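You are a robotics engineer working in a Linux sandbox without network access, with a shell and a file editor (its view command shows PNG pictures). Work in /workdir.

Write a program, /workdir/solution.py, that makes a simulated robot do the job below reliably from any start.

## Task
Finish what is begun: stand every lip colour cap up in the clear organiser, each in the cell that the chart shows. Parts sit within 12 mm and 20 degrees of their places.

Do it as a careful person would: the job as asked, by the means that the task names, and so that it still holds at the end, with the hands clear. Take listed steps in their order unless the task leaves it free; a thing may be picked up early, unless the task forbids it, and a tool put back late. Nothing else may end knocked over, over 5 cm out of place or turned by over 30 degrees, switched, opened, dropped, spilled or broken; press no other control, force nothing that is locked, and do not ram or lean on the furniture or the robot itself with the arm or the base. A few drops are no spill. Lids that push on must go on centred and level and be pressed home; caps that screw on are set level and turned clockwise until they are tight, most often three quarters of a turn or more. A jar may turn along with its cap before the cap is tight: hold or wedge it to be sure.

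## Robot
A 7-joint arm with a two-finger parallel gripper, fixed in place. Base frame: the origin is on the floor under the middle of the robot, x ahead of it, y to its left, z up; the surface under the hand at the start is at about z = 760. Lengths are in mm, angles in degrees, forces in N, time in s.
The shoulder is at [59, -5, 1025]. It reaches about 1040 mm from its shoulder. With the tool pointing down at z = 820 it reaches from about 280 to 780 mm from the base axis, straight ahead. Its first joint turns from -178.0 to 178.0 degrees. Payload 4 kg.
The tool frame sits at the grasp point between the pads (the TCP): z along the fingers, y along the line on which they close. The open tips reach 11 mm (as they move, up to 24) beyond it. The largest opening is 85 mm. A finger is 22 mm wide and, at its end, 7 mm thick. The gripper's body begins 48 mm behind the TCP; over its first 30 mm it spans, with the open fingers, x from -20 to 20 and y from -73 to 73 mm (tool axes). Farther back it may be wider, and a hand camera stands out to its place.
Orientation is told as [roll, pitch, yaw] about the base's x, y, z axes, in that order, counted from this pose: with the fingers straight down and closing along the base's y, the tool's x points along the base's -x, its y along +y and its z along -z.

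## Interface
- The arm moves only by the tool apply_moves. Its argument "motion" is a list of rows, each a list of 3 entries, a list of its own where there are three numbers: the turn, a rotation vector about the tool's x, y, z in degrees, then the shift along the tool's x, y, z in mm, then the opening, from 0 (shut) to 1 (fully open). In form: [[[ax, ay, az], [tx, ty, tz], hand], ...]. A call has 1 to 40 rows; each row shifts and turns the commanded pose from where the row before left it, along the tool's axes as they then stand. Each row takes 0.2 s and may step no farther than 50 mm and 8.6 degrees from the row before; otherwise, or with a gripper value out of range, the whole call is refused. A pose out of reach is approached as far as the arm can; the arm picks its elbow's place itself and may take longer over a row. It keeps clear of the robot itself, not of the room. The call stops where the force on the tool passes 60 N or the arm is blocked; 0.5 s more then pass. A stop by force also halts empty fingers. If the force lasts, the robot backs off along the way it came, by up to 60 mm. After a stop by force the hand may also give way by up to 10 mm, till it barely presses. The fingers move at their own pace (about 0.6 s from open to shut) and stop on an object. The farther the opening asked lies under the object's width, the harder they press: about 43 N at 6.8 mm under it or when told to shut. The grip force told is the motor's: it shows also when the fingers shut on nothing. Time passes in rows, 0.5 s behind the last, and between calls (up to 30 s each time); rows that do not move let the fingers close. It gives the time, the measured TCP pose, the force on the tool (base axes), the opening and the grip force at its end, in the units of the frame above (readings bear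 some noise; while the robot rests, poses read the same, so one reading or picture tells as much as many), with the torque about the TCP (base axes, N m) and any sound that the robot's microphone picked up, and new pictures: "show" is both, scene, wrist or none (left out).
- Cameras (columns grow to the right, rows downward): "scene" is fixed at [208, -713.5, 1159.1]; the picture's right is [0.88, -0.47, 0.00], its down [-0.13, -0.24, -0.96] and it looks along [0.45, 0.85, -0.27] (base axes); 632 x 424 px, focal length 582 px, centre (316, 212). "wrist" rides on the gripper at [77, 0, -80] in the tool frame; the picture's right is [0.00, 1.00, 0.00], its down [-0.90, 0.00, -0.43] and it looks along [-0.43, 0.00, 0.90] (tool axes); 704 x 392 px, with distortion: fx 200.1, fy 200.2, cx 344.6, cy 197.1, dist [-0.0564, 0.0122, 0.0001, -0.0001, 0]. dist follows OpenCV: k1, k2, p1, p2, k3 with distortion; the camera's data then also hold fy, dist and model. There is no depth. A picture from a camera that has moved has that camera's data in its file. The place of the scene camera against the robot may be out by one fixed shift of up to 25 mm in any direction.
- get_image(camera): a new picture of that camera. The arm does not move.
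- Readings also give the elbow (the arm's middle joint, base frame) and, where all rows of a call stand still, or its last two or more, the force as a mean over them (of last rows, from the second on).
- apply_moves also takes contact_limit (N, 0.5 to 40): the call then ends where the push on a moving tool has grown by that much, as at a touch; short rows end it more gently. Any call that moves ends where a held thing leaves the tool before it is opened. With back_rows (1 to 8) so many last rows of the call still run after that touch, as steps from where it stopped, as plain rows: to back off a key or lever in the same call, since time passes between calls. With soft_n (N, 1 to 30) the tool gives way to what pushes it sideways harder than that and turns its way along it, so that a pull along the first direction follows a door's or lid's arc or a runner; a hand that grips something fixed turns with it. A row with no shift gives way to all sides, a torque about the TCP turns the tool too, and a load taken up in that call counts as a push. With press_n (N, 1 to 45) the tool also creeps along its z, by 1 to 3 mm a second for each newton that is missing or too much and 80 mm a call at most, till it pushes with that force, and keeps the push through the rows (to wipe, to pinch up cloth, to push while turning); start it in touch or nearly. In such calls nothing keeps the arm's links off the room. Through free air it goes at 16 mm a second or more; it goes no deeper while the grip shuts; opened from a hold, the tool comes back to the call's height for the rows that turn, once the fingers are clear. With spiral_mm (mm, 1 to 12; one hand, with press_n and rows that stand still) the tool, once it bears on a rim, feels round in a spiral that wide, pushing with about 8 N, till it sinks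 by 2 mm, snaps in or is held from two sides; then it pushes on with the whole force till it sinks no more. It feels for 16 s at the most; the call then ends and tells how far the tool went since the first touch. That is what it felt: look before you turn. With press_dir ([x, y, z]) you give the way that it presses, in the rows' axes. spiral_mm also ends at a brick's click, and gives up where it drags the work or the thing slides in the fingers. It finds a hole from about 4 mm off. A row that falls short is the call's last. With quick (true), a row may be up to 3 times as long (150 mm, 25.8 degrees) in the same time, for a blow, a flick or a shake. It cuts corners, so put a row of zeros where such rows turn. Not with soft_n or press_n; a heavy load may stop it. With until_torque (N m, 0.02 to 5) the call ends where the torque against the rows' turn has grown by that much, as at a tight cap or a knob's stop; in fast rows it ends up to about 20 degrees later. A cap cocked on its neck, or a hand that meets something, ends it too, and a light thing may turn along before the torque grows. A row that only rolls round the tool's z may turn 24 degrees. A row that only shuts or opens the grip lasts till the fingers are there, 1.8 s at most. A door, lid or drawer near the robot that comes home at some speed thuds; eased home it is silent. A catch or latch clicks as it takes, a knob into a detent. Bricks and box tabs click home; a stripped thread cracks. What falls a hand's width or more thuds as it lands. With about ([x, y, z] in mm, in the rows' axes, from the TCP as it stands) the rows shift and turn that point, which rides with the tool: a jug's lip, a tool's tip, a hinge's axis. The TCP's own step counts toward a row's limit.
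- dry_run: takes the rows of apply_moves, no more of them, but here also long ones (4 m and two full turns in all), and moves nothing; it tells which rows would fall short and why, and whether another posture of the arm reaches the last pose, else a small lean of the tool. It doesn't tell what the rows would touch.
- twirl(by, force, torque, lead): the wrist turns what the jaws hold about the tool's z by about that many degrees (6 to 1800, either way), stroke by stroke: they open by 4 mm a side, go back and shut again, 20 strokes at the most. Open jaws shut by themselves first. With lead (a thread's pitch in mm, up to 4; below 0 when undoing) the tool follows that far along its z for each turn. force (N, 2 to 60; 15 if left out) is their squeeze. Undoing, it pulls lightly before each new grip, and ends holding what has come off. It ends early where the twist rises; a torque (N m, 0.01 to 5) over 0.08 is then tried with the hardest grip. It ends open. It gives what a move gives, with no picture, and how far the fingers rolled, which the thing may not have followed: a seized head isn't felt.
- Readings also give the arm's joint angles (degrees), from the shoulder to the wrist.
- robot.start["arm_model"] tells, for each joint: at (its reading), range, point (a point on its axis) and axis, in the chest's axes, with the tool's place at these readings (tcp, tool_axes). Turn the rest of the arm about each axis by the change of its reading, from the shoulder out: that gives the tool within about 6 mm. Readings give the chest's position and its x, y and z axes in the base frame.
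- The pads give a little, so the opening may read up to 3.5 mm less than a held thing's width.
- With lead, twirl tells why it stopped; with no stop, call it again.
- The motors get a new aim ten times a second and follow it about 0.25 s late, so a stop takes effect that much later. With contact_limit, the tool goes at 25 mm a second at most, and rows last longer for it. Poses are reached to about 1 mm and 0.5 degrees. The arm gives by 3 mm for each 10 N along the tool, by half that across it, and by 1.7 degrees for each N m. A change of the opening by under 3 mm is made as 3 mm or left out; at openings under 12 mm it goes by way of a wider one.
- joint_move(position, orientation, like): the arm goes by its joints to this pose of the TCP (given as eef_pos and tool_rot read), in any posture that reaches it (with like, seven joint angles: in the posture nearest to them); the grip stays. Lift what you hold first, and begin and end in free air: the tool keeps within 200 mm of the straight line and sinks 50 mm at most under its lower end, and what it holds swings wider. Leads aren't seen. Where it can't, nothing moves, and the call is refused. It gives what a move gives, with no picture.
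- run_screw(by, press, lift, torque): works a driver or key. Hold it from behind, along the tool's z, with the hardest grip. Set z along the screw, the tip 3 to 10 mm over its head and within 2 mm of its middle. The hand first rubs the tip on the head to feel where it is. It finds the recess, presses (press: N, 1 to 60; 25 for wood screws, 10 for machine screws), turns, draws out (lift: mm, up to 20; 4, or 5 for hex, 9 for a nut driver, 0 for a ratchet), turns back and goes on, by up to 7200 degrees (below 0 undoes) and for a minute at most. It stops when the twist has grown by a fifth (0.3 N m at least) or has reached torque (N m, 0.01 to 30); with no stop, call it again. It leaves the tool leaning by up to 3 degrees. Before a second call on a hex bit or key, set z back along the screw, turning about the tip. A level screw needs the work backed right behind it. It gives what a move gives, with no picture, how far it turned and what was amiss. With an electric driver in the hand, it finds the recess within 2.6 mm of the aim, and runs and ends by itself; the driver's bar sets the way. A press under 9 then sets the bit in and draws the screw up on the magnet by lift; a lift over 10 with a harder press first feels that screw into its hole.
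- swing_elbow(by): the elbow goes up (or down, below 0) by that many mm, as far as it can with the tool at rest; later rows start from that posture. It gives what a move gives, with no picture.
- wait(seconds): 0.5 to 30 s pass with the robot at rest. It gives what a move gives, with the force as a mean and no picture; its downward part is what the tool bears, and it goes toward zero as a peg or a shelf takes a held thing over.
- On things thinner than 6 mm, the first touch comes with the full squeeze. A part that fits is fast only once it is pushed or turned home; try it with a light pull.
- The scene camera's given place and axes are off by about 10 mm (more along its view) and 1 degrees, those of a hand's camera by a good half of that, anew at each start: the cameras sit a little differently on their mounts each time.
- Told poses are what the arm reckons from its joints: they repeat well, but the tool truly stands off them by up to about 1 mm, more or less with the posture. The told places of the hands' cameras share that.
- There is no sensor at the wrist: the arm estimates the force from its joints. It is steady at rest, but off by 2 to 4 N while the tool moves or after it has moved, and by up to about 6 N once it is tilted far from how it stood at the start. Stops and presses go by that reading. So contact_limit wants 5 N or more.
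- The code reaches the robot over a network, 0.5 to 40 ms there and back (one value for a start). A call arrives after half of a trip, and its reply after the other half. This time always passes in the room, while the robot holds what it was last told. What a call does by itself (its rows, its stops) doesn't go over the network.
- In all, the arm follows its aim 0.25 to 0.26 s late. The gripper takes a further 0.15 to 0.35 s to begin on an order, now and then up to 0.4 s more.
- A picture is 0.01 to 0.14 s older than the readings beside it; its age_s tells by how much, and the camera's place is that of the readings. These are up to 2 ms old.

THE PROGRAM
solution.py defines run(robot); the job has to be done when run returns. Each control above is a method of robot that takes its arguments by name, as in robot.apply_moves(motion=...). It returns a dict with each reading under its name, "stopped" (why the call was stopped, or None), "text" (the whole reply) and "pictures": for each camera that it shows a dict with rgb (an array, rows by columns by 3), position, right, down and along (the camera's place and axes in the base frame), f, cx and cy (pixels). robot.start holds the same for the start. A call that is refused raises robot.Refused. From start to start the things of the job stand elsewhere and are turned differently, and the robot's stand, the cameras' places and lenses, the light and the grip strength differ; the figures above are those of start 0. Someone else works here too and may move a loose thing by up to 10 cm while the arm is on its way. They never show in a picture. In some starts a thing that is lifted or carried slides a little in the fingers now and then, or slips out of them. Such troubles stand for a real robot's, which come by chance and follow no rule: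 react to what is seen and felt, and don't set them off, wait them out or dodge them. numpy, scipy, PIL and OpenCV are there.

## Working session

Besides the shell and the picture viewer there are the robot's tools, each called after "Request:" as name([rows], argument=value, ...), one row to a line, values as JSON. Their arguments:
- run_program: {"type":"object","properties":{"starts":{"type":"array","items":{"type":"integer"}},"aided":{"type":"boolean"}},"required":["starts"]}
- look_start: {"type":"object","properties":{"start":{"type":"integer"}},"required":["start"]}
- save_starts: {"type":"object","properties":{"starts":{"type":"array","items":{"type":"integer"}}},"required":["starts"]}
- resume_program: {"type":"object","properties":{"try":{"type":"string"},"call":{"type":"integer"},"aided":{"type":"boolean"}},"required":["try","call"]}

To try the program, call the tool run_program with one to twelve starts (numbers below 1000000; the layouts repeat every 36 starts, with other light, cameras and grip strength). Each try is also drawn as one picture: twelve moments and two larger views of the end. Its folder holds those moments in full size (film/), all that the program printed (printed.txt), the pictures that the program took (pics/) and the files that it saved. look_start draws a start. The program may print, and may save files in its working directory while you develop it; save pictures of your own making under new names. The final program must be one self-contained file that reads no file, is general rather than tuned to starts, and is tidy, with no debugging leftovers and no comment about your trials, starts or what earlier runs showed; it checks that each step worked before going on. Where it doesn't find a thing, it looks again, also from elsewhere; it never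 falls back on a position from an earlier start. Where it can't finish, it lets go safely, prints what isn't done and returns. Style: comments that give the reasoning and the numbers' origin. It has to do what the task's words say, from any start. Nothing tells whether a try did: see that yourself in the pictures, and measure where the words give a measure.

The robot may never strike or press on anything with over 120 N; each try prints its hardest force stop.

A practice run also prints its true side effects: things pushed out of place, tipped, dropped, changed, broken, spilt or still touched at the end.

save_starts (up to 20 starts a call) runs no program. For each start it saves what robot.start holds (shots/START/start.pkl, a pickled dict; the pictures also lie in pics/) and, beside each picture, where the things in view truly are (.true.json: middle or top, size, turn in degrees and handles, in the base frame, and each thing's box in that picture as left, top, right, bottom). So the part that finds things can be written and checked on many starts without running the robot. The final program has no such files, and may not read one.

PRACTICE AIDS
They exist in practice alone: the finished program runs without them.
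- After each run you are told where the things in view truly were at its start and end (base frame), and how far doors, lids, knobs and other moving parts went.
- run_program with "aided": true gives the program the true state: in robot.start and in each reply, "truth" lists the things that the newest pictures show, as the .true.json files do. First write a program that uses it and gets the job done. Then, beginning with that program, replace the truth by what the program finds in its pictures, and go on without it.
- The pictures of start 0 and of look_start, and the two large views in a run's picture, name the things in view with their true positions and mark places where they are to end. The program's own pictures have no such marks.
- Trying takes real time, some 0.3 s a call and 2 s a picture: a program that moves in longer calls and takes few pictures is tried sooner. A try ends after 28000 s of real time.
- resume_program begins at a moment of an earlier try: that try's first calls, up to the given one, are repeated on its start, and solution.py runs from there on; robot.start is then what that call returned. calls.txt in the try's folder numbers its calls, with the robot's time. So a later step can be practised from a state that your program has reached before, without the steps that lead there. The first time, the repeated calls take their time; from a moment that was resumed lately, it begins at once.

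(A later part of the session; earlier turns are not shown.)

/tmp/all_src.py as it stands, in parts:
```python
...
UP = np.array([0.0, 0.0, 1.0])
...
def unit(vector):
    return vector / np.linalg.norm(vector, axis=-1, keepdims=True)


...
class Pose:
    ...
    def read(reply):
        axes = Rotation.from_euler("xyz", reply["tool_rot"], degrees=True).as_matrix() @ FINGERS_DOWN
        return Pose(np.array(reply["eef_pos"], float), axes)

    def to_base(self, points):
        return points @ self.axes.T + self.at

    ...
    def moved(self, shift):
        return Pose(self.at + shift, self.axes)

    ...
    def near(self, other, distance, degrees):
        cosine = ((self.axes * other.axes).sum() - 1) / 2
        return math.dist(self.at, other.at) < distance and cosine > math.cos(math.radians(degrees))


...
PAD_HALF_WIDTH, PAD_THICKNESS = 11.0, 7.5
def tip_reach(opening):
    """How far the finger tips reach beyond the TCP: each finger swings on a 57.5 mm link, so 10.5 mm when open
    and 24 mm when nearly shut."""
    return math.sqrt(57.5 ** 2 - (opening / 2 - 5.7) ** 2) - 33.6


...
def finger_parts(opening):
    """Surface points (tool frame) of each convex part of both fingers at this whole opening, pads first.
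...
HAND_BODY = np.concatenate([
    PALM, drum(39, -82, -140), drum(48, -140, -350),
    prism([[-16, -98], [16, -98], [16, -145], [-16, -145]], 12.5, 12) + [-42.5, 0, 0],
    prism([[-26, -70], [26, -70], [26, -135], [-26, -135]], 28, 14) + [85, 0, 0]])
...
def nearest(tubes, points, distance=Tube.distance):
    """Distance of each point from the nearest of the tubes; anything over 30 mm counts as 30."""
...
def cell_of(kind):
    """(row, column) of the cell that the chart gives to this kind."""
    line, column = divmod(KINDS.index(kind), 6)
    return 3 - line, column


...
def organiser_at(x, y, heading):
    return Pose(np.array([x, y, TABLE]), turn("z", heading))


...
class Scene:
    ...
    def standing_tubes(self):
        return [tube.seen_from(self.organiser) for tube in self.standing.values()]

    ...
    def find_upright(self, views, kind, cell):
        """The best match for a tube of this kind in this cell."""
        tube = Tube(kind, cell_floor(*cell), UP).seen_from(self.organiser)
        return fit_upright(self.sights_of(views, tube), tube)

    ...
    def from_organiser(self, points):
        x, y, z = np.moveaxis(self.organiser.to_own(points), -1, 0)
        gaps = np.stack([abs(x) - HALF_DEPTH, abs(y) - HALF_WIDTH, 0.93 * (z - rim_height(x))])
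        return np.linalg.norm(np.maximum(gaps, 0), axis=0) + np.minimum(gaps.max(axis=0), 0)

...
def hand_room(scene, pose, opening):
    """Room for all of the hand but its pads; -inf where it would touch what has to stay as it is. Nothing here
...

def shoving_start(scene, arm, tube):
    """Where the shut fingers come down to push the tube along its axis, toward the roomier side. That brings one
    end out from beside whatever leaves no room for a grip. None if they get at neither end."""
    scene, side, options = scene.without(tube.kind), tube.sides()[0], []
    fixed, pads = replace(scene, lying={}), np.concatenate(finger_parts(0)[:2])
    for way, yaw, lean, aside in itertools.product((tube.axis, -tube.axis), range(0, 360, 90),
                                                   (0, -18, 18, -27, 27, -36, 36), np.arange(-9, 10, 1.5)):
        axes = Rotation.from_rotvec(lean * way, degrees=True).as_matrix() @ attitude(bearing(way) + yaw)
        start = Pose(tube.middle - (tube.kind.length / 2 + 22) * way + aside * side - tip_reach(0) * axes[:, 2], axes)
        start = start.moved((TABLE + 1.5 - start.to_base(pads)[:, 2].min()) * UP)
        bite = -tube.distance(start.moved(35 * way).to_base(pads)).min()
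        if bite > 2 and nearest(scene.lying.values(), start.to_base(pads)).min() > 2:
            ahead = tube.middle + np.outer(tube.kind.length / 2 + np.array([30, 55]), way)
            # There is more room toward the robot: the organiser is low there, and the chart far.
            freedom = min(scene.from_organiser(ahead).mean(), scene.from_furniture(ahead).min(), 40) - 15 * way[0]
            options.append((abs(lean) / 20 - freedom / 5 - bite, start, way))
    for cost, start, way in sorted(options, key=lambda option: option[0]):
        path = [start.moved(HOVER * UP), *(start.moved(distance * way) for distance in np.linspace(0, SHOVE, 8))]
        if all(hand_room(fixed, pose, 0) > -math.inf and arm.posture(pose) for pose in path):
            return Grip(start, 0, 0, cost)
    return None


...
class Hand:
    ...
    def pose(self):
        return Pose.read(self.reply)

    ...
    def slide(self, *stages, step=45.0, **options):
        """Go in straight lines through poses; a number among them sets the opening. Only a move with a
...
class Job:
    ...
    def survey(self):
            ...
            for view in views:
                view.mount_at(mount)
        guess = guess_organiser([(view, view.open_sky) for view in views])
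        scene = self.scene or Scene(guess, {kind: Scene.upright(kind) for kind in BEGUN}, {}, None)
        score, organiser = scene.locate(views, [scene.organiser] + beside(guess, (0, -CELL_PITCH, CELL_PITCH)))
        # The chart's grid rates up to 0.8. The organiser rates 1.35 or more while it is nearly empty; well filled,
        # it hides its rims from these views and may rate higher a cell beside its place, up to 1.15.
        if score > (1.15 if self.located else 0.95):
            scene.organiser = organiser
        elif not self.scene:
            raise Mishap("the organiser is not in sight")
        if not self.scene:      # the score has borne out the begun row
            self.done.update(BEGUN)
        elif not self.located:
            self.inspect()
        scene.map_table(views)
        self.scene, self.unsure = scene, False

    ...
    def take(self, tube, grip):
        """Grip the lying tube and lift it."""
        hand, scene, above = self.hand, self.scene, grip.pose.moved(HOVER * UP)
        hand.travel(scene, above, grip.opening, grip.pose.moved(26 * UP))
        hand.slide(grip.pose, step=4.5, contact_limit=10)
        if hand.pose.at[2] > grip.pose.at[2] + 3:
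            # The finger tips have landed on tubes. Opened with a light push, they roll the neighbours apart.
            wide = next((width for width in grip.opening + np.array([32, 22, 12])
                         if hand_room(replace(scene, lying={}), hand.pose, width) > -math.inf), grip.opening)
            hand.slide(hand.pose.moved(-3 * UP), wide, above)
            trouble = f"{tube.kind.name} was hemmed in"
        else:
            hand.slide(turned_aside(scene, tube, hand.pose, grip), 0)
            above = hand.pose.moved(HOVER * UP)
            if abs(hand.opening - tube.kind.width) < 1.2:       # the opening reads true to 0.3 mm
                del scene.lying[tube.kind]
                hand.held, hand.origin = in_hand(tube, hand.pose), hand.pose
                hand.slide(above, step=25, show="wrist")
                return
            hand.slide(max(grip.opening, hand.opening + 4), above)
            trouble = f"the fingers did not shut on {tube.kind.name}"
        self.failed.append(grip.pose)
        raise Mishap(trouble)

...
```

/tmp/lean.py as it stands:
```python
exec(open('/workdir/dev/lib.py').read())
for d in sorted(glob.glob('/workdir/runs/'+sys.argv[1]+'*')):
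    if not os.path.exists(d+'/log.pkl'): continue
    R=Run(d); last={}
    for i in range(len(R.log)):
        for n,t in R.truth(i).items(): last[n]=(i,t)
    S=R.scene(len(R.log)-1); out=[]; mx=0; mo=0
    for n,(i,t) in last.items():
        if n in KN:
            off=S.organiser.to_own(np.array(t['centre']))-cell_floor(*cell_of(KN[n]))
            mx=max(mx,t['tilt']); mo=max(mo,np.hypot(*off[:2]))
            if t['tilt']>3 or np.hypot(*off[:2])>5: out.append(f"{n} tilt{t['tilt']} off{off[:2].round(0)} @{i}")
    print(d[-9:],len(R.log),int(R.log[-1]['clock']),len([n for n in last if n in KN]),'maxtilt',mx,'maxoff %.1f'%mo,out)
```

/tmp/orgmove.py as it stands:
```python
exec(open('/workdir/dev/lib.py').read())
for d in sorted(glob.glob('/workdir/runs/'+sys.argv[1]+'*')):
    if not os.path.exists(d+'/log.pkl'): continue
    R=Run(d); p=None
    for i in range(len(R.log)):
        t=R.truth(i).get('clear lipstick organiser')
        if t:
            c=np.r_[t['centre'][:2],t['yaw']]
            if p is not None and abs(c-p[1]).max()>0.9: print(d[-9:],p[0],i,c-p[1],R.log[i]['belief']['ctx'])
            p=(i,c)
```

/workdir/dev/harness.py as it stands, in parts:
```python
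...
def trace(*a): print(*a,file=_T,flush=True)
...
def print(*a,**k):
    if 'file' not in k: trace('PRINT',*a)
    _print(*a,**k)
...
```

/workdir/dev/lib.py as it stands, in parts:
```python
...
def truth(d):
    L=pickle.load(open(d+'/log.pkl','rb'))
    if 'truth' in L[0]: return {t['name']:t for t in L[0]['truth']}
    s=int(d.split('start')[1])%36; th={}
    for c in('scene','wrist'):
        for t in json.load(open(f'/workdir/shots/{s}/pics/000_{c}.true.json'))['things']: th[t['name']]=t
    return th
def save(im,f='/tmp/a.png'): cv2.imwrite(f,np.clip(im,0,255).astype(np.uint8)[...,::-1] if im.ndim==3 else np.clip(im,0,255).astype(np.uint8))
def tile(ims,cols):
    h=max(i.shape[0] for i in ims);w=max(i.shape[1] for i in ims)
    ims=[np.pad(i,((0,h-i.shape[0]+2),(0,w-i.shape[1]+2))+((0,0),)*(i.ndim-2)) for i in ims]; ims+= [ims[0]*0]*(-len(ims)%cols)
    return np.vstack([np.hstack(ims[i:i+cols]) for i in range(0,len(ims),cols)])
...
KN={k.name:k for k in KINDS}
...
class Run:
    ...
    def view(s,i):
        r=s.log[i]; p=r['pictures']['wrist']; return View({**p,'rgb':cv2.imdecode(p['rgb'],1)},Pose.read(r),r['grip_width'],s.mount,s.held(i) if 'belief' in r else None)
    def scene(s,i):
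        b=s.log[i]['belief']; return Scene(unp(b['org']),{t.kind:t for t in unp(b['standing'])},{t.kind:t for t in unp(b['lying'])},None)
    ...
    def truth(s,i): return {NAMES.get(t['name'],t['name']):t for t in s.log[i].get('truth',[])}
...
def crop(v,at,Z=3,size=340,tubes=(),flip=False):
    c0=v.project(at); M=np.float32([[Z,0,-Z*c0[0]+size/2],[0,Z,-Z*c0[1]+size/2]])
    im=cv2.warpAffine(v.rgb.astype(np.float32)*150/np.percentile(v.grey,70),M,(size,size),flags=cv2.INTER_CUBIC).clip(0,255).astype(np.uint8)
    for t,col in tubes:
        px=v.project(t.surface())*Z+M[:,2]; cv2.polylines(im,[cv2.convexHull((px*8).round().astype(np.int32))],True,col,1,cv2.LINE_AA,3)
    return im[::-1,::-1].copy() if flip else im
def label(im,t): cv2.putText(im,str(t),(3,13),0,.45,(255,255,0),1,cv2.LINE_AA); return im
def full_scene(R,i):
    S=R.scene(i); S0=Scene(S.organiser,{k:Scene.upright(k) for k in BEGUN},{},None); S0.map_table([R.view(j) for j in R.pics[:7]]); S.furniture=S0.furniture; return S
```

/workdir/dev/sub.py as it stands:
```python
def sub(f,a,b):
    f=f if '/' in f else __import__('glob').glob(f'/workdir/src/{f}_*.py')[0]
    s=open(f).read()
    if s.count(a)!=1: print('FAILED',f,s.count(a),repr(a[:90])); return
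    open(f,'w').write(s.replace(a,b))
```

```bash
cd /workdir; OMP_NUM_THREADS=1 python /tmp/lean.py 029 | cut -c1-260; OMP_NUM_THREADS=1 python /tmp/orgmove.py 029 | grep -v "\[1. 0. 0.\]"; grep -A4 ">> Job.take <red stripes" runs/029_start2044/trace.txt | cut -c1-150 | grep -v "^--"; cat > /tmp/v.py <<'EOF'
exec(open('/workdir/dev/lib.py').read())
R=Run('029_start2044'); ims=[]
for i,n,a,r in R.ev:
    if n=='Job.aim' and a[1].kind.name=='red stripes': ims.append(label(crop(R.view(i),a[1].middle,2,330,flip=False),i))
S=R.scene(len(R.log)-1)
for i in R.pics[-3:]: ims.append(label(crop(R.view(i),S.organiser.at+[0,0,70],2,330,flip=True),i))
save(tile(ims,4))
EOF
OMP_NUM_THREADS=1 python /tmp/v.py; grep "find_upright.*mauve" runs/029_start2044/trace.txt
```

```text
start2034 640 1574 15 maxtilt 0 maxoff 3.6 []
start2036 706 1702 15 maxtilt 0 maxoff 5.2 ['red, silver cap tilt0 off[-1.  5.] @705']
start2037 601 1453 15 maxtilt 0 maxoff 6.6 ['lilac cap, no lemon tilt0 off[-0. -5.] @600', 'square pink lipstick tilt0 off[-2. -5.] @600', 'brown, gold cap tilt0 off[-1. -5.] @600', 'flowers on the cap tilt0 off[-0. -7.] @600', 'slim white, crusted tilt0 off[-
start2039 709 1709 15 maxtilt 0 maxoff 5.5 ['flowers on the cap tilt0 off[ 1. -5.] @708']
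start2040 585 1436 15 maxtilt 0 maxoff 3.0 []
start2042 707 1700 15 maxtilt 0 maxoff 4.3 []
start2043 597 1437 15 maxtilt 0 maxoff 4.7 []
start2044 663 1599 15 maxtilt 0 maxoff 2.4 []
start2045 677 1664 15 maxtilt 0 maxoff 4.2 []
start2046 706 1713 15 maxtilt 0 maxoff 4.9 []
start2047 685 1639 15 maxtilt 0 maxoff 4.7 []
start2036 346 347 [0. 0. 1.] ['Job.advance', 'Job.take']
start2044 303 304 [4. 2. 2.] ['Job.advance', 'Job.take']
start2044 326 327 [9. 4. 3.] ['Job.advance', 'Job.take']
start2044 461 462 [0. 0. 1.] ['Job.advance', 'Job.take']
start2045 295 296 [3. 1. 1.] ['Job.advance', 'Job.take']
start2046 322 323 [3. 2. 2.] ['Job.advance', 'Job.take']
start2046 403 404 [ 1.  0. -1.] ['Job.advance', 'Job.take']
>> Job.take <red stripes [ 622.2 -175.8  769. ] h113.8 z0.00> G(P[ 618.5 -177.4  785. ][  0.    0.  113.8] w18.0 room-4.0 cost6.3)
   #256 apply w1018 c618 [618.6, -177.7, 812.0] [0.1, 0.0, 113.8] F [1.6, -0.9, 0.4] g 18.5 0.0 J [-17  50   2  73  -2  57 -47]   
   #257 apply w1022 c620 [621.2, -176.0, 797.1] [-0.5, 0.3, 113.8] F [1.7, -2.0, 1.4] g 18.5 0.0 J [-17  51   2  74  -2  54 -47]  STOP stopped in row 
   #258 apply w1025 c622 [618.6, -177.7, 830.2] [0.0, -0.1, 113.9] F [1.2, -1.3, 0.0] g 18.5 0.0 J [-17  49   2  72  -2  59 -47]   
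PRINT Looking again: red stripes was hemmed in.
>> Job.take <red stripes [ 621.9 -176.9  769. ] h113.8 z0.00> G(P[ 618.7 -178.4  785. ][  0.    0.  -66.2] w19.0 room-3.0 cost5.3)
   #279 apply w1105 c677 [618.9, -178.4, 810.9] [0.1, -0.3, -66.3] F [1.0, -0.1, 1.1] g 18.7 0.1 J [-18  50  -1  73   1  56 131]   
   #280 apply w1108 c678 [620.7, -177.4, 796.3] [0.6, 0.0, -66.3] F [0.3, -0.7, 0.8] g 18.7 0.2 J [-19  52  -2  74   1  54 131]  STOP stopped in row 7
   #281 apply w1112 c680 [619.1, -179.0, 829.9] [0.0, -0.1, -66.2] F [0.4, 0.1, 1.4] g 18.7 0.0 J [-19  49  -2  72   2  59 130]   
PRINT Looking again: red stripes was hemmed in.
>> Job.take <red stripes [ 620.8 -178.   769. ] h113.4 z0.00> G(P[ 611.2 -163.4  785. ][  0.    0.  -66.6] w20.0 room-2.0 cost4.4)
   #302 apply w1188 c735 [612.3, -163.7, 810.7] [-0.2, 0.0, -66.3] F [1.1, -0.1, 0.7] g 20.0 0.1 J [-16  49   1  76  -1  55 131]   
   #303 apply w1191 c737 [611.0, -163.6, 792.1] [0.6, 0.1, -66.8] F [-0.3, -1.4, 0.3] g 19.5 0.0 J [-17  50   1  77  -1  52 131]  STOP stopped in row 
   #304 apply w1198 c739 [611.6, -162.6, 829.7] [0.2, 0.0, -66.8] F [1.3, -0.7, 1.9] g 31.7 0.1 J [-16  48   0  75  -1  57 130]   
PRINT Looking again: red stripes was hemmed in.
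>> Job.take <red stripes [ 618.  -178.4  769. ] h111.4 z0.00> G(P[ 622.2 -189.   785. ][  0.    0.  111.4] w26.0 room3.0 cost-0.7)
   #325 apply w1276 c794 [622.7, -189.0, 811.4] [0.0, 0.1, 111.4] F [0.2, -1.6, 1.1] g 26.5 0.1 J [-18  51   2  71  -1  58 -49]   
   #326 apply w1279 c796 [622.6, -189.9, 790.6] [-0.3, 0.2, 111.5] F [1.3, -0.8, 3.3] g 26.5 0.1 J [-18  53   2  72  -2  55 -49]  STOP stopped in row 
   #327 apply w1285 c798 [622.4, -188.9, 830.2] [0.2, -0.1, 111.5] F [0.9, -1.9, 1.9] g 58.5 0.1 J [-18  50   2  70  -2  60 -49]   
PRINT Looking again: red stripes was hemmed in.
>> Job.take <red stripes [ 618.6 -179.7  769. ] h111.2 z0.00> G(P[ 622.7 -190.4  785. ][  0.    0.  -68.8] w26.0 room3.0 cost-0.7)
   #348 apply w1360 c852 [623.1, -190.3, 811.1] [0.4, 0.1, -69.1] F [0.0, -0.2, 1.5] g 26.5 0.1 J [-20  51  -2  71   1  57 129]   
   #349 apply w1362 c854 [623.0, -190.9, 785.1] [0.0, 0.1, -68.8] F [0.6, -0.7, 1.7] g 26.5 0.0 J [-20  54  -2  72   2  55 129]   
   #350 apply w1363 c855 [623.1, -190.9, 785.5] [0.0, 0.0, -68.8] F [0.5, -0.7, 2.0] g 17.9 44.2 J [-20  53  -2  72   2  55 129]   
   #351 apply w1368 c856 [622.5, -190.8, 830.3] [0.0, 0.1, -68.8] F [0.6, -1.4, -0.3] g 17.9 44.7 J [-20  50  -2  70   2  60 129] PIC  
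>> Job.take <red stripes [ 512.6 -401.1  769. ] h142.0 z0.00> G(P[ 481.1 -376.5  781.5][  0.  62. 142.] w26.0 room3.0 cost0.0)
   #362 apply w1402 c883 [480.5, -377.0, 807.1] [-0.3, 62.2, 141.8] F [2.1, 0.4, 0.9] g 26.0 0.2 J [-50  56  -5 134   6 -72   6]   
   #363 apply w1404 c885 [481.7, -376.6, 781.2] [0.7, 62.0, 142.7] F [2.0, 0.6, 1.7] g 26.0 0.1 J [-50  61  -5 133   6 -75   7]   
   #364 apply w1406 c886 [481.7, -376.5, 781.3] [0.7, 62.1, 142.7] F [2.0, 0.6, 1.8] g 17.9 43.7 J [-50  61  -5 133   6 -75   7]   
   #365 apply w1409 c888 [481.4, -376.4, 826.6] [0.7, 62.0, 142.7] F [1.7, 0.0, 0.5] g 17.9 44.2 J [-50  52  -6 135   6 -69   6] PIC  
    Scene.find_upright -> (<mauve, pink cap [ 707.6 -149.6  841.2] h0.0 z1.00>, 0.62, 1.39, 1.03) 0.0s
   Scene.find_upright -> (<mauve, pink cap [ 739.2 -127.2  838.7] h58.4 z0.95>, 0.64, 1.53, 0.77) 0.1s
```

View /tmp/a.png

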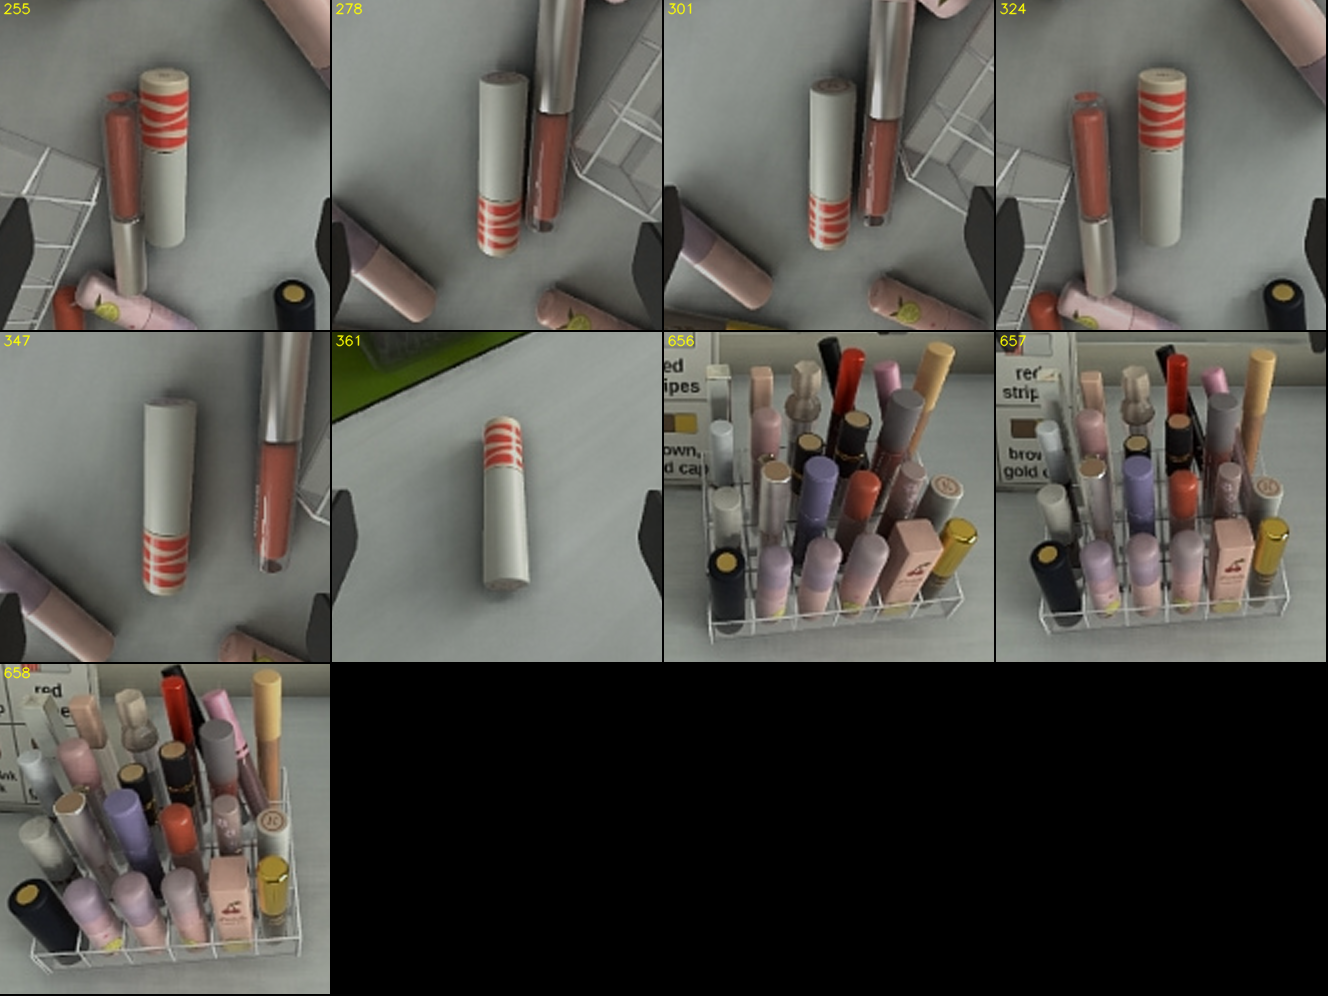

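```bash
cd /workdir; cat > /tmp/v.py <<'EOF'
exec(open('/workdir/dev/lib.py').read())
R=Run('029_start2044'); 
for i in R.pics:
    if i<200: continue
    S=R.scene(i); v=R.view(i); o=[]
    for n in ('mauve, pink cap','slim black'):
        k=KN[n]
        if k in S.standing:
            m=S.find_upright([v],k,cell_of(k))
            if m.share>.6 and math.dist(v.camera.at,m.tube.top)<260: o.append(f'{m.tube.lean:.0f}({m.score:.1f})')
            else: o.append('-')
    if set(o)!={'-'}: print(i,*o,end=' | ')
print(); print([ (i,t['tilt']) for i in range(len(R.log)) for n,t in R.truth(i).items() if 'pink-cap' in n or 'slim black' in n][-5:])
print([ (n,t['tilt'],t['centre']) for n,t in R.truth(len(R.log)-1).items()][-5:])
EOF
OMP_NUM_THREADS=1 python /tmp/v.py; grep "find_upright" runs/029_start2044/trace.txt | tail -24 | grep -v "z1.00"
```

```text
225 0(1.1) - | 246 1(1.1) - | 263 4(1.1) - | 264 5(0.8) 0(1.3) | 286 4(1.2) - | 287 2(0.8) - | 309 2(1.1) - | 310 3(1.0) - | 311 - 2(1.4) | 312 2(1.0) - | 324 4(1.1) - | 333 26(1.0) 30(1.0) | 462 21(1.0) - | 598 6(1.1) - | 602 13(1.1) - | 658 19(1.0) - | 
[]
[('flowers on the cap', 0, [701.0, -119.0, 804.0]), ('red stripes', 0, [702.0, -143.0, 789.0]), ('slim white, crusted', 0, [717.0, -16.0, 813.0]), ('long, all pink', 0, [718.0, -41.0, 823.0]), ('short, black cap', 0, [721.0, -66.0, 806.0])]
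   Scene.find_upright -> (<red, silver cap [687.7 -42.9 821.7] h180.0 z0.99>, 0.72, 1.16, 1.18) 0.0s
   Scene.find_upright -> (<mauve, pink cap [ 739.2 -127.2  838.7] h58.4 z0.95>, 0.64, 1.53, 0.77) 0.1s
   Scene.find_upright -> (<slim black [ 767.  -100.7  840.8] h36.4 z0.87>, 0.39, 1.84, 0.40) 0.1s
```

```bash
cd /workdir; cat > /tmp/v.py <<'EOF'
exec(open('/workdir/dev/lib.py').read())
R=Run('029_start2044')
for i in (257,280,303,326,349):
    S=R.scene(i); p=Pose.read(R.log[i]); t=R.truth(i).get('clear lipstick organiser')
    if t: S.organiser=organiser_at(*t['centre'][:2],t['yaw']+90)
    print(i,p.at,S.organiser.at,R.scene(i).organiser.at)
    for w in (R.log[i]['grip_width'],R.log[i+1]['grip_width']):
        parts=[p.to_base(x) for x in finger_parts(round(w))+[HAND_BODY]]
        print('  w',w,'tubes',np.array([nearest(S.standing_tubes(),x).min() for x in parts]).round(0),'org',np.array([S.from_organiser(x).min() for x in parts]).round(0))
for i in (324,325,326,327,328,329,330,331,332):
    print(i,R.log[i]['eef_pos'],R.log[i]['call'][0],[(n[:10],t['centre'],t['tilt']) for n,t in R.truth(i).items() if 'organ' in n or 'silver cap' in n])
EOF
OMP_NUM_THREADS=1 python /tmp/v.py; sed -n '/#327 /,/#333 /p' runs/029_start2044/trace.txt | cut -c1-220
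```

```text
257 [ 621.2 -176.   797.1] [697. -86. 760.] [696.42 -86.06 760.  ]
  w 18.5 tubes [30. 30. 30. 30. 30. 30. 30. 20. 30. 19. 30. 30. 30.] org [ 36.  11.  44.   6.  55.  26.  76.  26. 113.  54.  54.  27.  60.]
  w 18.5 tubes [30. 30. 30. 30. 30. 30. 30. 20. 30. 19. 30. 30. 30.] org [ 36.  11.  44.   6.  55.  26.  76.  26. 113.  54.  54.  27.  60.]
280 [ 620.7 -177.4  796.3] [697. -86. 760.] [695.94 -85.9  760.  ]
  w 18.7 tubes [30. 30. 30. 30. 30. 30. 21. 30. 20. 30. 30. 30. 30.] org [ 11.  38.   6.  46.  25.  56.  25.  77.  53. 114.  27.  55.  60.]
  w 18.7 tubes [30. 30. 30. 30. 30. 30. 21. 30. 20. 30. 30. 30. 30.] org [ 11.  38.   6.  46.  25.  56.  25.  77.  53. 114.  27.  55.  60.]
303 [ 611.  -163.6  792.1] [697. -86. 760.] [696.18 -85.81 760.  ]
  w 19.5 tubes [30. 30. 30. 30. 30. 30. 27. 30. 27. 30. 30. 30. 30.] org [ 14.  42.   9.  50.  24.  58.  23.  79.  53. 114.  26.  57.  58.]
  w 31.7 tubes [30. 30. 30. 30. 30. 30. 26. 30. 25. 30. 30. 30. 30.] org [  8.  48.   4.  56.  23.  64.  22.  85.  55. 114.  23.  63.  58.]
326 [ 622.6 -189.9  790.6] [701. -84. 760.] [700.16 -83.91 760.  ]
  w 26.5 tubes [30. 30. 30. 30. 30. 30. 30. 30. 30. 29. 30. 30. 30.] org [ 51.  18.  59.  15.  65.  23.  87.  22. 117.  53.  65.  26.  61.]
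  w 58.5 tubes [30. 30. 30. 30. 30. 30. 30. 27. 30. 26. 30. 30. 30.] org [ 67.   5.  76.   7.  84.  20. 105.  20. 117.  60.  83.  21.  61.]
349 [ 623.  -190.9  785.1] [710. -80. 760.] [708.47 -79.51 760.  ]
  w 26.5 tubes [30. 30. 30. 30. 30. 30. 30. 30. 30. 30. 30. 30. 30.] org [ 30.  63.  25.  71.  24.  76.  24.  97.  53. 124.  33.  75.  66.]
  w 17.9 tubes [30. 30. 30. 30. 30. 30. 30. 30. 30. 30. 30. 30. 30.] org [ 34.  59.  29.  67.  27.  71.  26.  93.  51. 124.  37.  71.  66.]
324 [621.3, -188.6, 829.5] apply_moves [('clear lips', [701.0, -84.0, 791.0], 0), ('red, silve', [645.0, -166.0, 768.0], 90)]
325 [622.7, -189.0, 811.4] apply_moves [('clear lips', [701.0, -84.0, 791.0], 0), ('red, silve', [645.0, -166.0, 768.0], 90)]
326 [622.6, -189.9, 790.6] apply_moves [('clear lips', [701.0, -84.0, 791.0], 0), ('red, silve', [645.0, -166.0, 768.0], 90)]
327 [622.4, -188.9, 830.2] apply_moves [('clear lips', [710.0, -80.0, 791.0], 0), ('red, silve', [657.0, -162.0, 768.0], 90)]
328 [622.7, -189.8, 855.5] apply_moves [('clear lips', [710.0, -80.0, 791.0], 0), ('red, silve', [657.0, -162.0, 768.0], 90)]
329 [571.2, -159.9, 928.5] joint_move [('clear lips', [710.0, -80.0, 791.0], 0), ('red, silve', [657.0, -162.0, 768.0], 90)]
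330 [499.8, -119.8, 975.0] joint_move [('clear lips', [710.0, -80.0, 791.0], 0), ('red, silve', [657.0, -162.0, 768.0], 90)]
331 [500.0, -119.8, 974.7] apply_moves [('clear lips', [710.0, -80.0, 791.0], 0), ('red, silve', [657.0, -162.0, 768.0], 90)]
332 [500.5, -120.2, 975.0] apply_moves [('clear lips', [710.0, -80.0, 791.0], 0), ('red, silve', [657.0, -162.0, 768.0], 90)]
   #327 apply w1285 c798 [622.4, -188.9, 830.2] [0.2, -0.1, 111.5] F [0.9, -1.9, 1.9] g 58.5 0.1 J [-18  50   2  70  -2  60 -49]   
PRINT Looking again: red stripes was hemmed in.
> Job.survey 
   Route.plan -> ((P[ 622.4 -188.9  855.2][  0.2  -0.1 111.5]), [-32.3  12.8 -15.1 110.3  -4.5  38.4  21.1], (P[ 500. -120.  975.][  0.  20. 180.])) 0.2s
   #328 apply w1289 c800 [622.7, -189.8, 855.5] [0.1, -0.1, 111.5] F [2.3, -1.2, 0.1] g 38.5 0.0 J [-18  48   2  68  -2  64 -49]   
   #329 joint w1291 c803 [571.2, -159.9, 928.5] [-8.1, 7.5, 144.6] F [2.4, -0.5, 0.2] g 38.5 0.1 J [-25  31  -6  89  -3  51 -13]   
   #330 joint w1293 c805 [499.8, -119.8, 975.0] [-0.2, 20.0, 179.9] F [1.5, -0.8, 1.2] g 38.5 0.1 J [-35  14 -18 110  -3  38  20]   
   #331 apply w1294 c806 [500.0, -119.8, 974.7] [-0.2, 20.0, 179.8] F [1.6, -0.8, 1.2] g 38.5 0.0 J [-35  14 -18 110  -3  38  20]   
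   #332 apply w1297 c808 [500.5, -120.2, 975.0] [0.4, 20.0, -180.0] F [1.5, -0.9, 0.6] g 85.3 0.0 J [-34  13 -18 110  -3  38  19] PIC  
   #333 apply w1300 c809 [660.5, -118.7, 975.4] [-0.1, 20.1, -179.7] F [1.4, -1.7, 0.3] g 85.3 0.1 J [-22  32 -14  81   4  48  10] PIC  
```

```bash
cd /workdir; cat > /tmp/ed.py <<'EOF'
exec(open('/workdir/dev/sub.py').read())
sub('k','''            # The finger tips have landed on tubes. Opened with a light push, they roll the neighbours apart.
            wide = next((width for width in grip.opening + np.array([32, 22, 12])
                         if hand_room(replace(scene, lying={}), hand.pose, width) > -math.inf), grip.opening)
            hand.slide(hand.pose.moved(-3 * UP), wide, above)
''','''            # The finger tips have landed on tubes. Opened with a light push, they roll the neighbours apart.
            shift, wide = parting(scene, hand.pose, grip.opening)
            hand.slide(hand.pose.moved(shift - 3 * UP), wide, above.moved(shift), step=6)
''')
sub('h','''def shoving_start(''','''def parting(scene, pose, opening):
    """How far the fingers can open at this pose to part lying tubes, as (shift of the hand before that, opening).
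    Within two tubes and a finger's stroke (52 mm) of the organiser the hand first draws away from it: pushed
    through the tubes in between, it would jolt and topple those that stand in it."""
    side, tips = unit(pose.axes[:, 1] * [1, 1, 0]), pose.to_base(tip_reach(opening) * UP)
    gaps = scene.from_organiser(tips + np.outer([-1, 1], side) * (opening / 2 + PAD_THICKNESS))
    away = side * np.sign(gaps[1] - gaps[0]) * (gaps.min() < 52)
    for stroke in (16, 11, 6):
        shift, wide = (stroke + 3) * away, opening + 2 * stroke
        if hand_room(replace(scene, lying={}), pose.moved(shift), wide) > -math.inf:
            return shift, wide
    return np.zeros(3), opening


def shoving_start(''')
sub('k','''            scene.organiser = organiser
        elif not self.scene:''','''            self.located &= organiser.near(scene.organiser, 4, 2)       # what moved it may have toppled tubes
            scene.organiser = organiser
        elif not self.scene:''')
EOF
python /tmp/ed.py; cat > /tmp/v.py <<'EOF'
exec(open('/workdir/dev/lib.py').read())
for d in sorted(glob.glob('/workdir/runs/02[679]_*')):
    if not os.path.exists(d+'/log.pkl'): continue
    R=Run(d); T=open(d+'/trace.txt').read().split('\n'); o=[]; F=None
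    for a,b in zip(T,T[1:]):
        if 'hemmed' in b:
            i=int(a.split()[0][1:])-1; S=R.scene(i)
            if F is None: F=full_scene(R,i).furniture
            S.furniture=F; sh,w=parting(S,Pose.read(R.log[i]),R.log[i]['grip_width'])
            o.append(f"{i}:{b[21:27]} {R.log[i+1]['grip_width']-R.log[i]['grip_width']:.0f}>{w-R.log[i]['grip_width']:.0f}"+(f"{sh[:2].round()}" if sh.any() else ''))
    print(d[-4:],*o,sep=' | ')
EOF
OMP_NUM_THREADS=1 timeout 570 python /tmp/v.py; grep -n "Job.advance red stripes" -B3 runs/029_start2044/trace.txt | head -5 | cut -c1-150; sed -n '245,250p;326,328p' runs/029_start2044/calls.txt
```

```text
t200 | 81:long,  32>32 | 103:short, 32>32 | 141:long,  32>32
t207 | 75:short, 33>32 | 113:long,  33>32
t208 | 77:long,  33>32 | 99:short, 33>32
t209 | 75:short, 32>32
t210 | 75:short, 33>32 | 97:short, 33>32 | 168:long,  32>32
t211 | 76:short, 33>32 | 118:long,  33>32 | 142:long,  33>32
t212 | 92:long,  32>32 | 114:short, 32>32
t214 | 62:long,  32>32
t215 | 67:long,  32>32
t216 | 60:short, 32>32 | 83:short, 32>32 | 189:slim w 32>32 | 367:red st 31>32
t360 | 103:long,  32>32 | 334:red st 33>32
t362 | 78:long,  33>32
t364 | 63:long,  32>32
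t366 | 80:long,  31>32 | 154:slim w 32>32
t370 | 81:long,  32>32 | 123:long,  32>32
t373 | 56:long,  32>32
t377 | 236:red, s 0>32[-17.  -8.] | 259:red st 13>32[-17.  -8.]
t379 | 75:short, 32>32 | 119:long,  32>32
t382 | 87:short, 32>32 | 518:peach, 32>32
t385 | 78:short, 33>32 | 116:long,  33>32
t393 | 81:short, 32>32 | 103:short, 32>32 | 377:red st 33>32[-17.  -8.]
2034 | 104:long,  32>32 | 126:long,  33>32
2036 | 64:short, 32>32 | 102:long,  33>32 | 305:red st 32>32[-17.  -8.] | 346:red st 33>32[-17.  -8.]
2037 | 78:short, 33>32 | 318:coral  0>32[-18.  -7.]
2039 | 61:long,  32>32 | 83:short, 32>32
2040 | 64:long,  32>32
2042 | 91:short, 33>32 | 114:short, 33>32 | 167:long,  33>32 | 206:slim w 33>32
2043 | 74:long,  33>32 | 96:short, 32>32
2044 | 81:short, 32>32 | 257:red st 0>32[-17.  -8.] | 280:red st 0>32[-17.  -8.] | 303:red st 12>32[-17.  -7.] | 326:red st 32>32[-18.  -7.]
2045 | 75:short, 33>32 | 114:cream, 33>32 | 272:red, s 21>32[-17.  -8.] | 295:red st 12>32[-18.  -7.]
2046 | 75:short, 33>32 | 113:long,  32>32 | 137:long,  33>32 | 300:red st 14>32[-17.  -8.] | 322:red st 12>32[-17.  -8.] | 403:coral  0>32[-18.  -7.]
2047 | 60:short, 32>32 | 82:short, 32>32 | 137:long,  33>32 | 197:slim w 32>32
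480-   #224 apply w920 c548 [692.1, -149.8, 919.1] [-0.1, -28.2, -1.3] F [1.6, -2.6, -0.1] g 14.0 44.0 J [ -10   36   12   88  -28   32 -143]   
481-   #225 apply w923 c549 [692.9, -150.1, 954.3] [0.0, -28.0, -1.3] F [2.0, -1.0, 1.5] g 17.2 0.1 J [  -8   34   14   85  -26   38 -146] PIC  
482-    Scene.find_upright -> (<mauve, pink cap [ 707.6 -149.6  841.2] h0.0 z1.00>, 0.62, 1.39, 1.03) 0.0s
483:> Job.advance red stripes
--
245 594.3 s apply_moves
246 595.4 s apply_moves
247 596.8 s apply_moves
248 599.5 s joint_move
249 602.1 s joint_move
250 603.6 s apply_moves
326 796.3 s apply_moves
327 798.4 s apply_moves
328 800.1 s apply_moves
```

```bash
cd /workdir; ls; ls dev; cat dev/resx.py; cat dev/build.py; diff -r /tmp/src_028 src
```

```text
dev
mont.py
pics
runs
shots
solution.py
src
start0
tab.py
ba.py
build.py
cache.py
calls.py
corr.pkl
droop.py
e_tubes.tpl
evalfind.py
evalsurvey.py
exp_base.py
fake.py
fing.pkl
fing.py
forces.py
found0.pkl
found1.pkl
geo.py
gone.py
harness.py
jumps.py
kinds.pkl
learn.py
lib.py
mk.py
mounts.pkl
org.pkl
orgfit.py
picks.py
pr.sh
resx.py
simjob.py
sub.py
survey_main.py
takes.py
th19.pkl
tr.sh
turned.py
upstats.py
ways.py
# extra.py for resuming: python dev/resx.py run call [call of the organiser's belief] [budget]
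exec(open('/workdir/dev/lib.py').read())
R=Run(sys.argv[1]); i=int(sys.argv[2]); S=R.scene(i); O=R.scene(int(sys.argv[3]) if len(sys.argv)>3 else i).organiser
open('/tmp/extra.py','w').write(f'''BUDGET={sys.argv[4] if len(sys.argv)>4 else 7000}
_init=Job.__init__
def _init2(s,r):
    _init(s,r); K=[k for k in KINDS if k.name in {[k.name for k in S.standing]}]; s.done.update(K)
    s.hand.mount=Pose(np.array({R.mount.at.tolist()}),np.array({R.mount.axes.tolist()}))
    s.scene=Scene(Pose(np.array({O.at.tolist()}),np.array({O.axes.tolist()})),{{k:Scene.upright(k) for k in K}},{{}},np.full(MAP_SHAPE,100,np.float32))
Job.__init__=_init2
''')
print(R.log[i]['eef_pos'],R.log[i]['grip_width'],R.log[i]['belief']['ctx'],len(S.standing),O.at)
import glob,sys
src='\n\n'.join(open(f).read() for f in sorted(glob.glob('/workdir/src/[a-z]_*.py')))
if len(sys.argv)>1 and sys.argv[1]=='final': open('/workdir/solution.py','w').write(src)
else:
    extra=open(sys.argv[1]).read() if len(sys.argv)>1 else ''
    open('/workdir/solution.py','w').write(src+'\n'+extra+"\nTRACED=[n for n in 'fit_lying fit_organiser carrying_grip standing_grip shoving_start free_spot seating turned_in_hand has_rival'.split() if n in globals()]\n"+open('/workdir/dev/harness.py').read())
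diff -r /tmp/src_028/h_grips.py src/h_grips.py
115a116,129
> def parting(scene, pose, opening):
>     """How far the fingers can open at this pose to part lying tubes, as (shift of the hand before that, opening).
>     Within two tubes and a finger's stroke (52 mm) of the organiser the hand first draws away from it: pushed
>     through the tubes in between, it would jolt and topple those that stand in it."""
>     side, tips = unit(pose.axes[:, 1] * [1, 1, 0]), pose.to_base(tip_reach(opening) * UP)
>     gaps = scene.from_organiser(tips + np.outer([-1, 1], side) * (opening / 2 + PAD_THICKNESS))
>     away = side * np.sign(gaps[1] - gaps[0]) * (gaps.min() < 52)
>     for stroke in (16, 11, 6):
>         shift, wide = (stroke + 3) * away, opening + 2 * stroke
>         if hand_room(replace(scene, lying={}), pose.moved(shift), wide) > -math.inf:
>             return shift, wide
>     return np.zeros(3), opening
> 
> 
diff -r /tmp/src_028/k_job.py src/k_job.py
75a76
>             self.located &= organiser.near(scene.organiser, 4, 2)       # what moved it may have toppled tubes
154,156c155,156
<             wide = next((width for width in grip.opening + np.array([32, 22, 12])
<                          if hand_room(replace(scene, lying={}), hand.pose, width) > -math.inf), grip.opening)
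<             hand.slide(hand.pose.moved(-3 * UP), wide, above)
---
>             shift, wide = parting(scene, hand.pose, grip.opening)
>             hand.slide(hand.pose.moved(shift - 3 * UP), wide, above.moved(shift), step=6)
```

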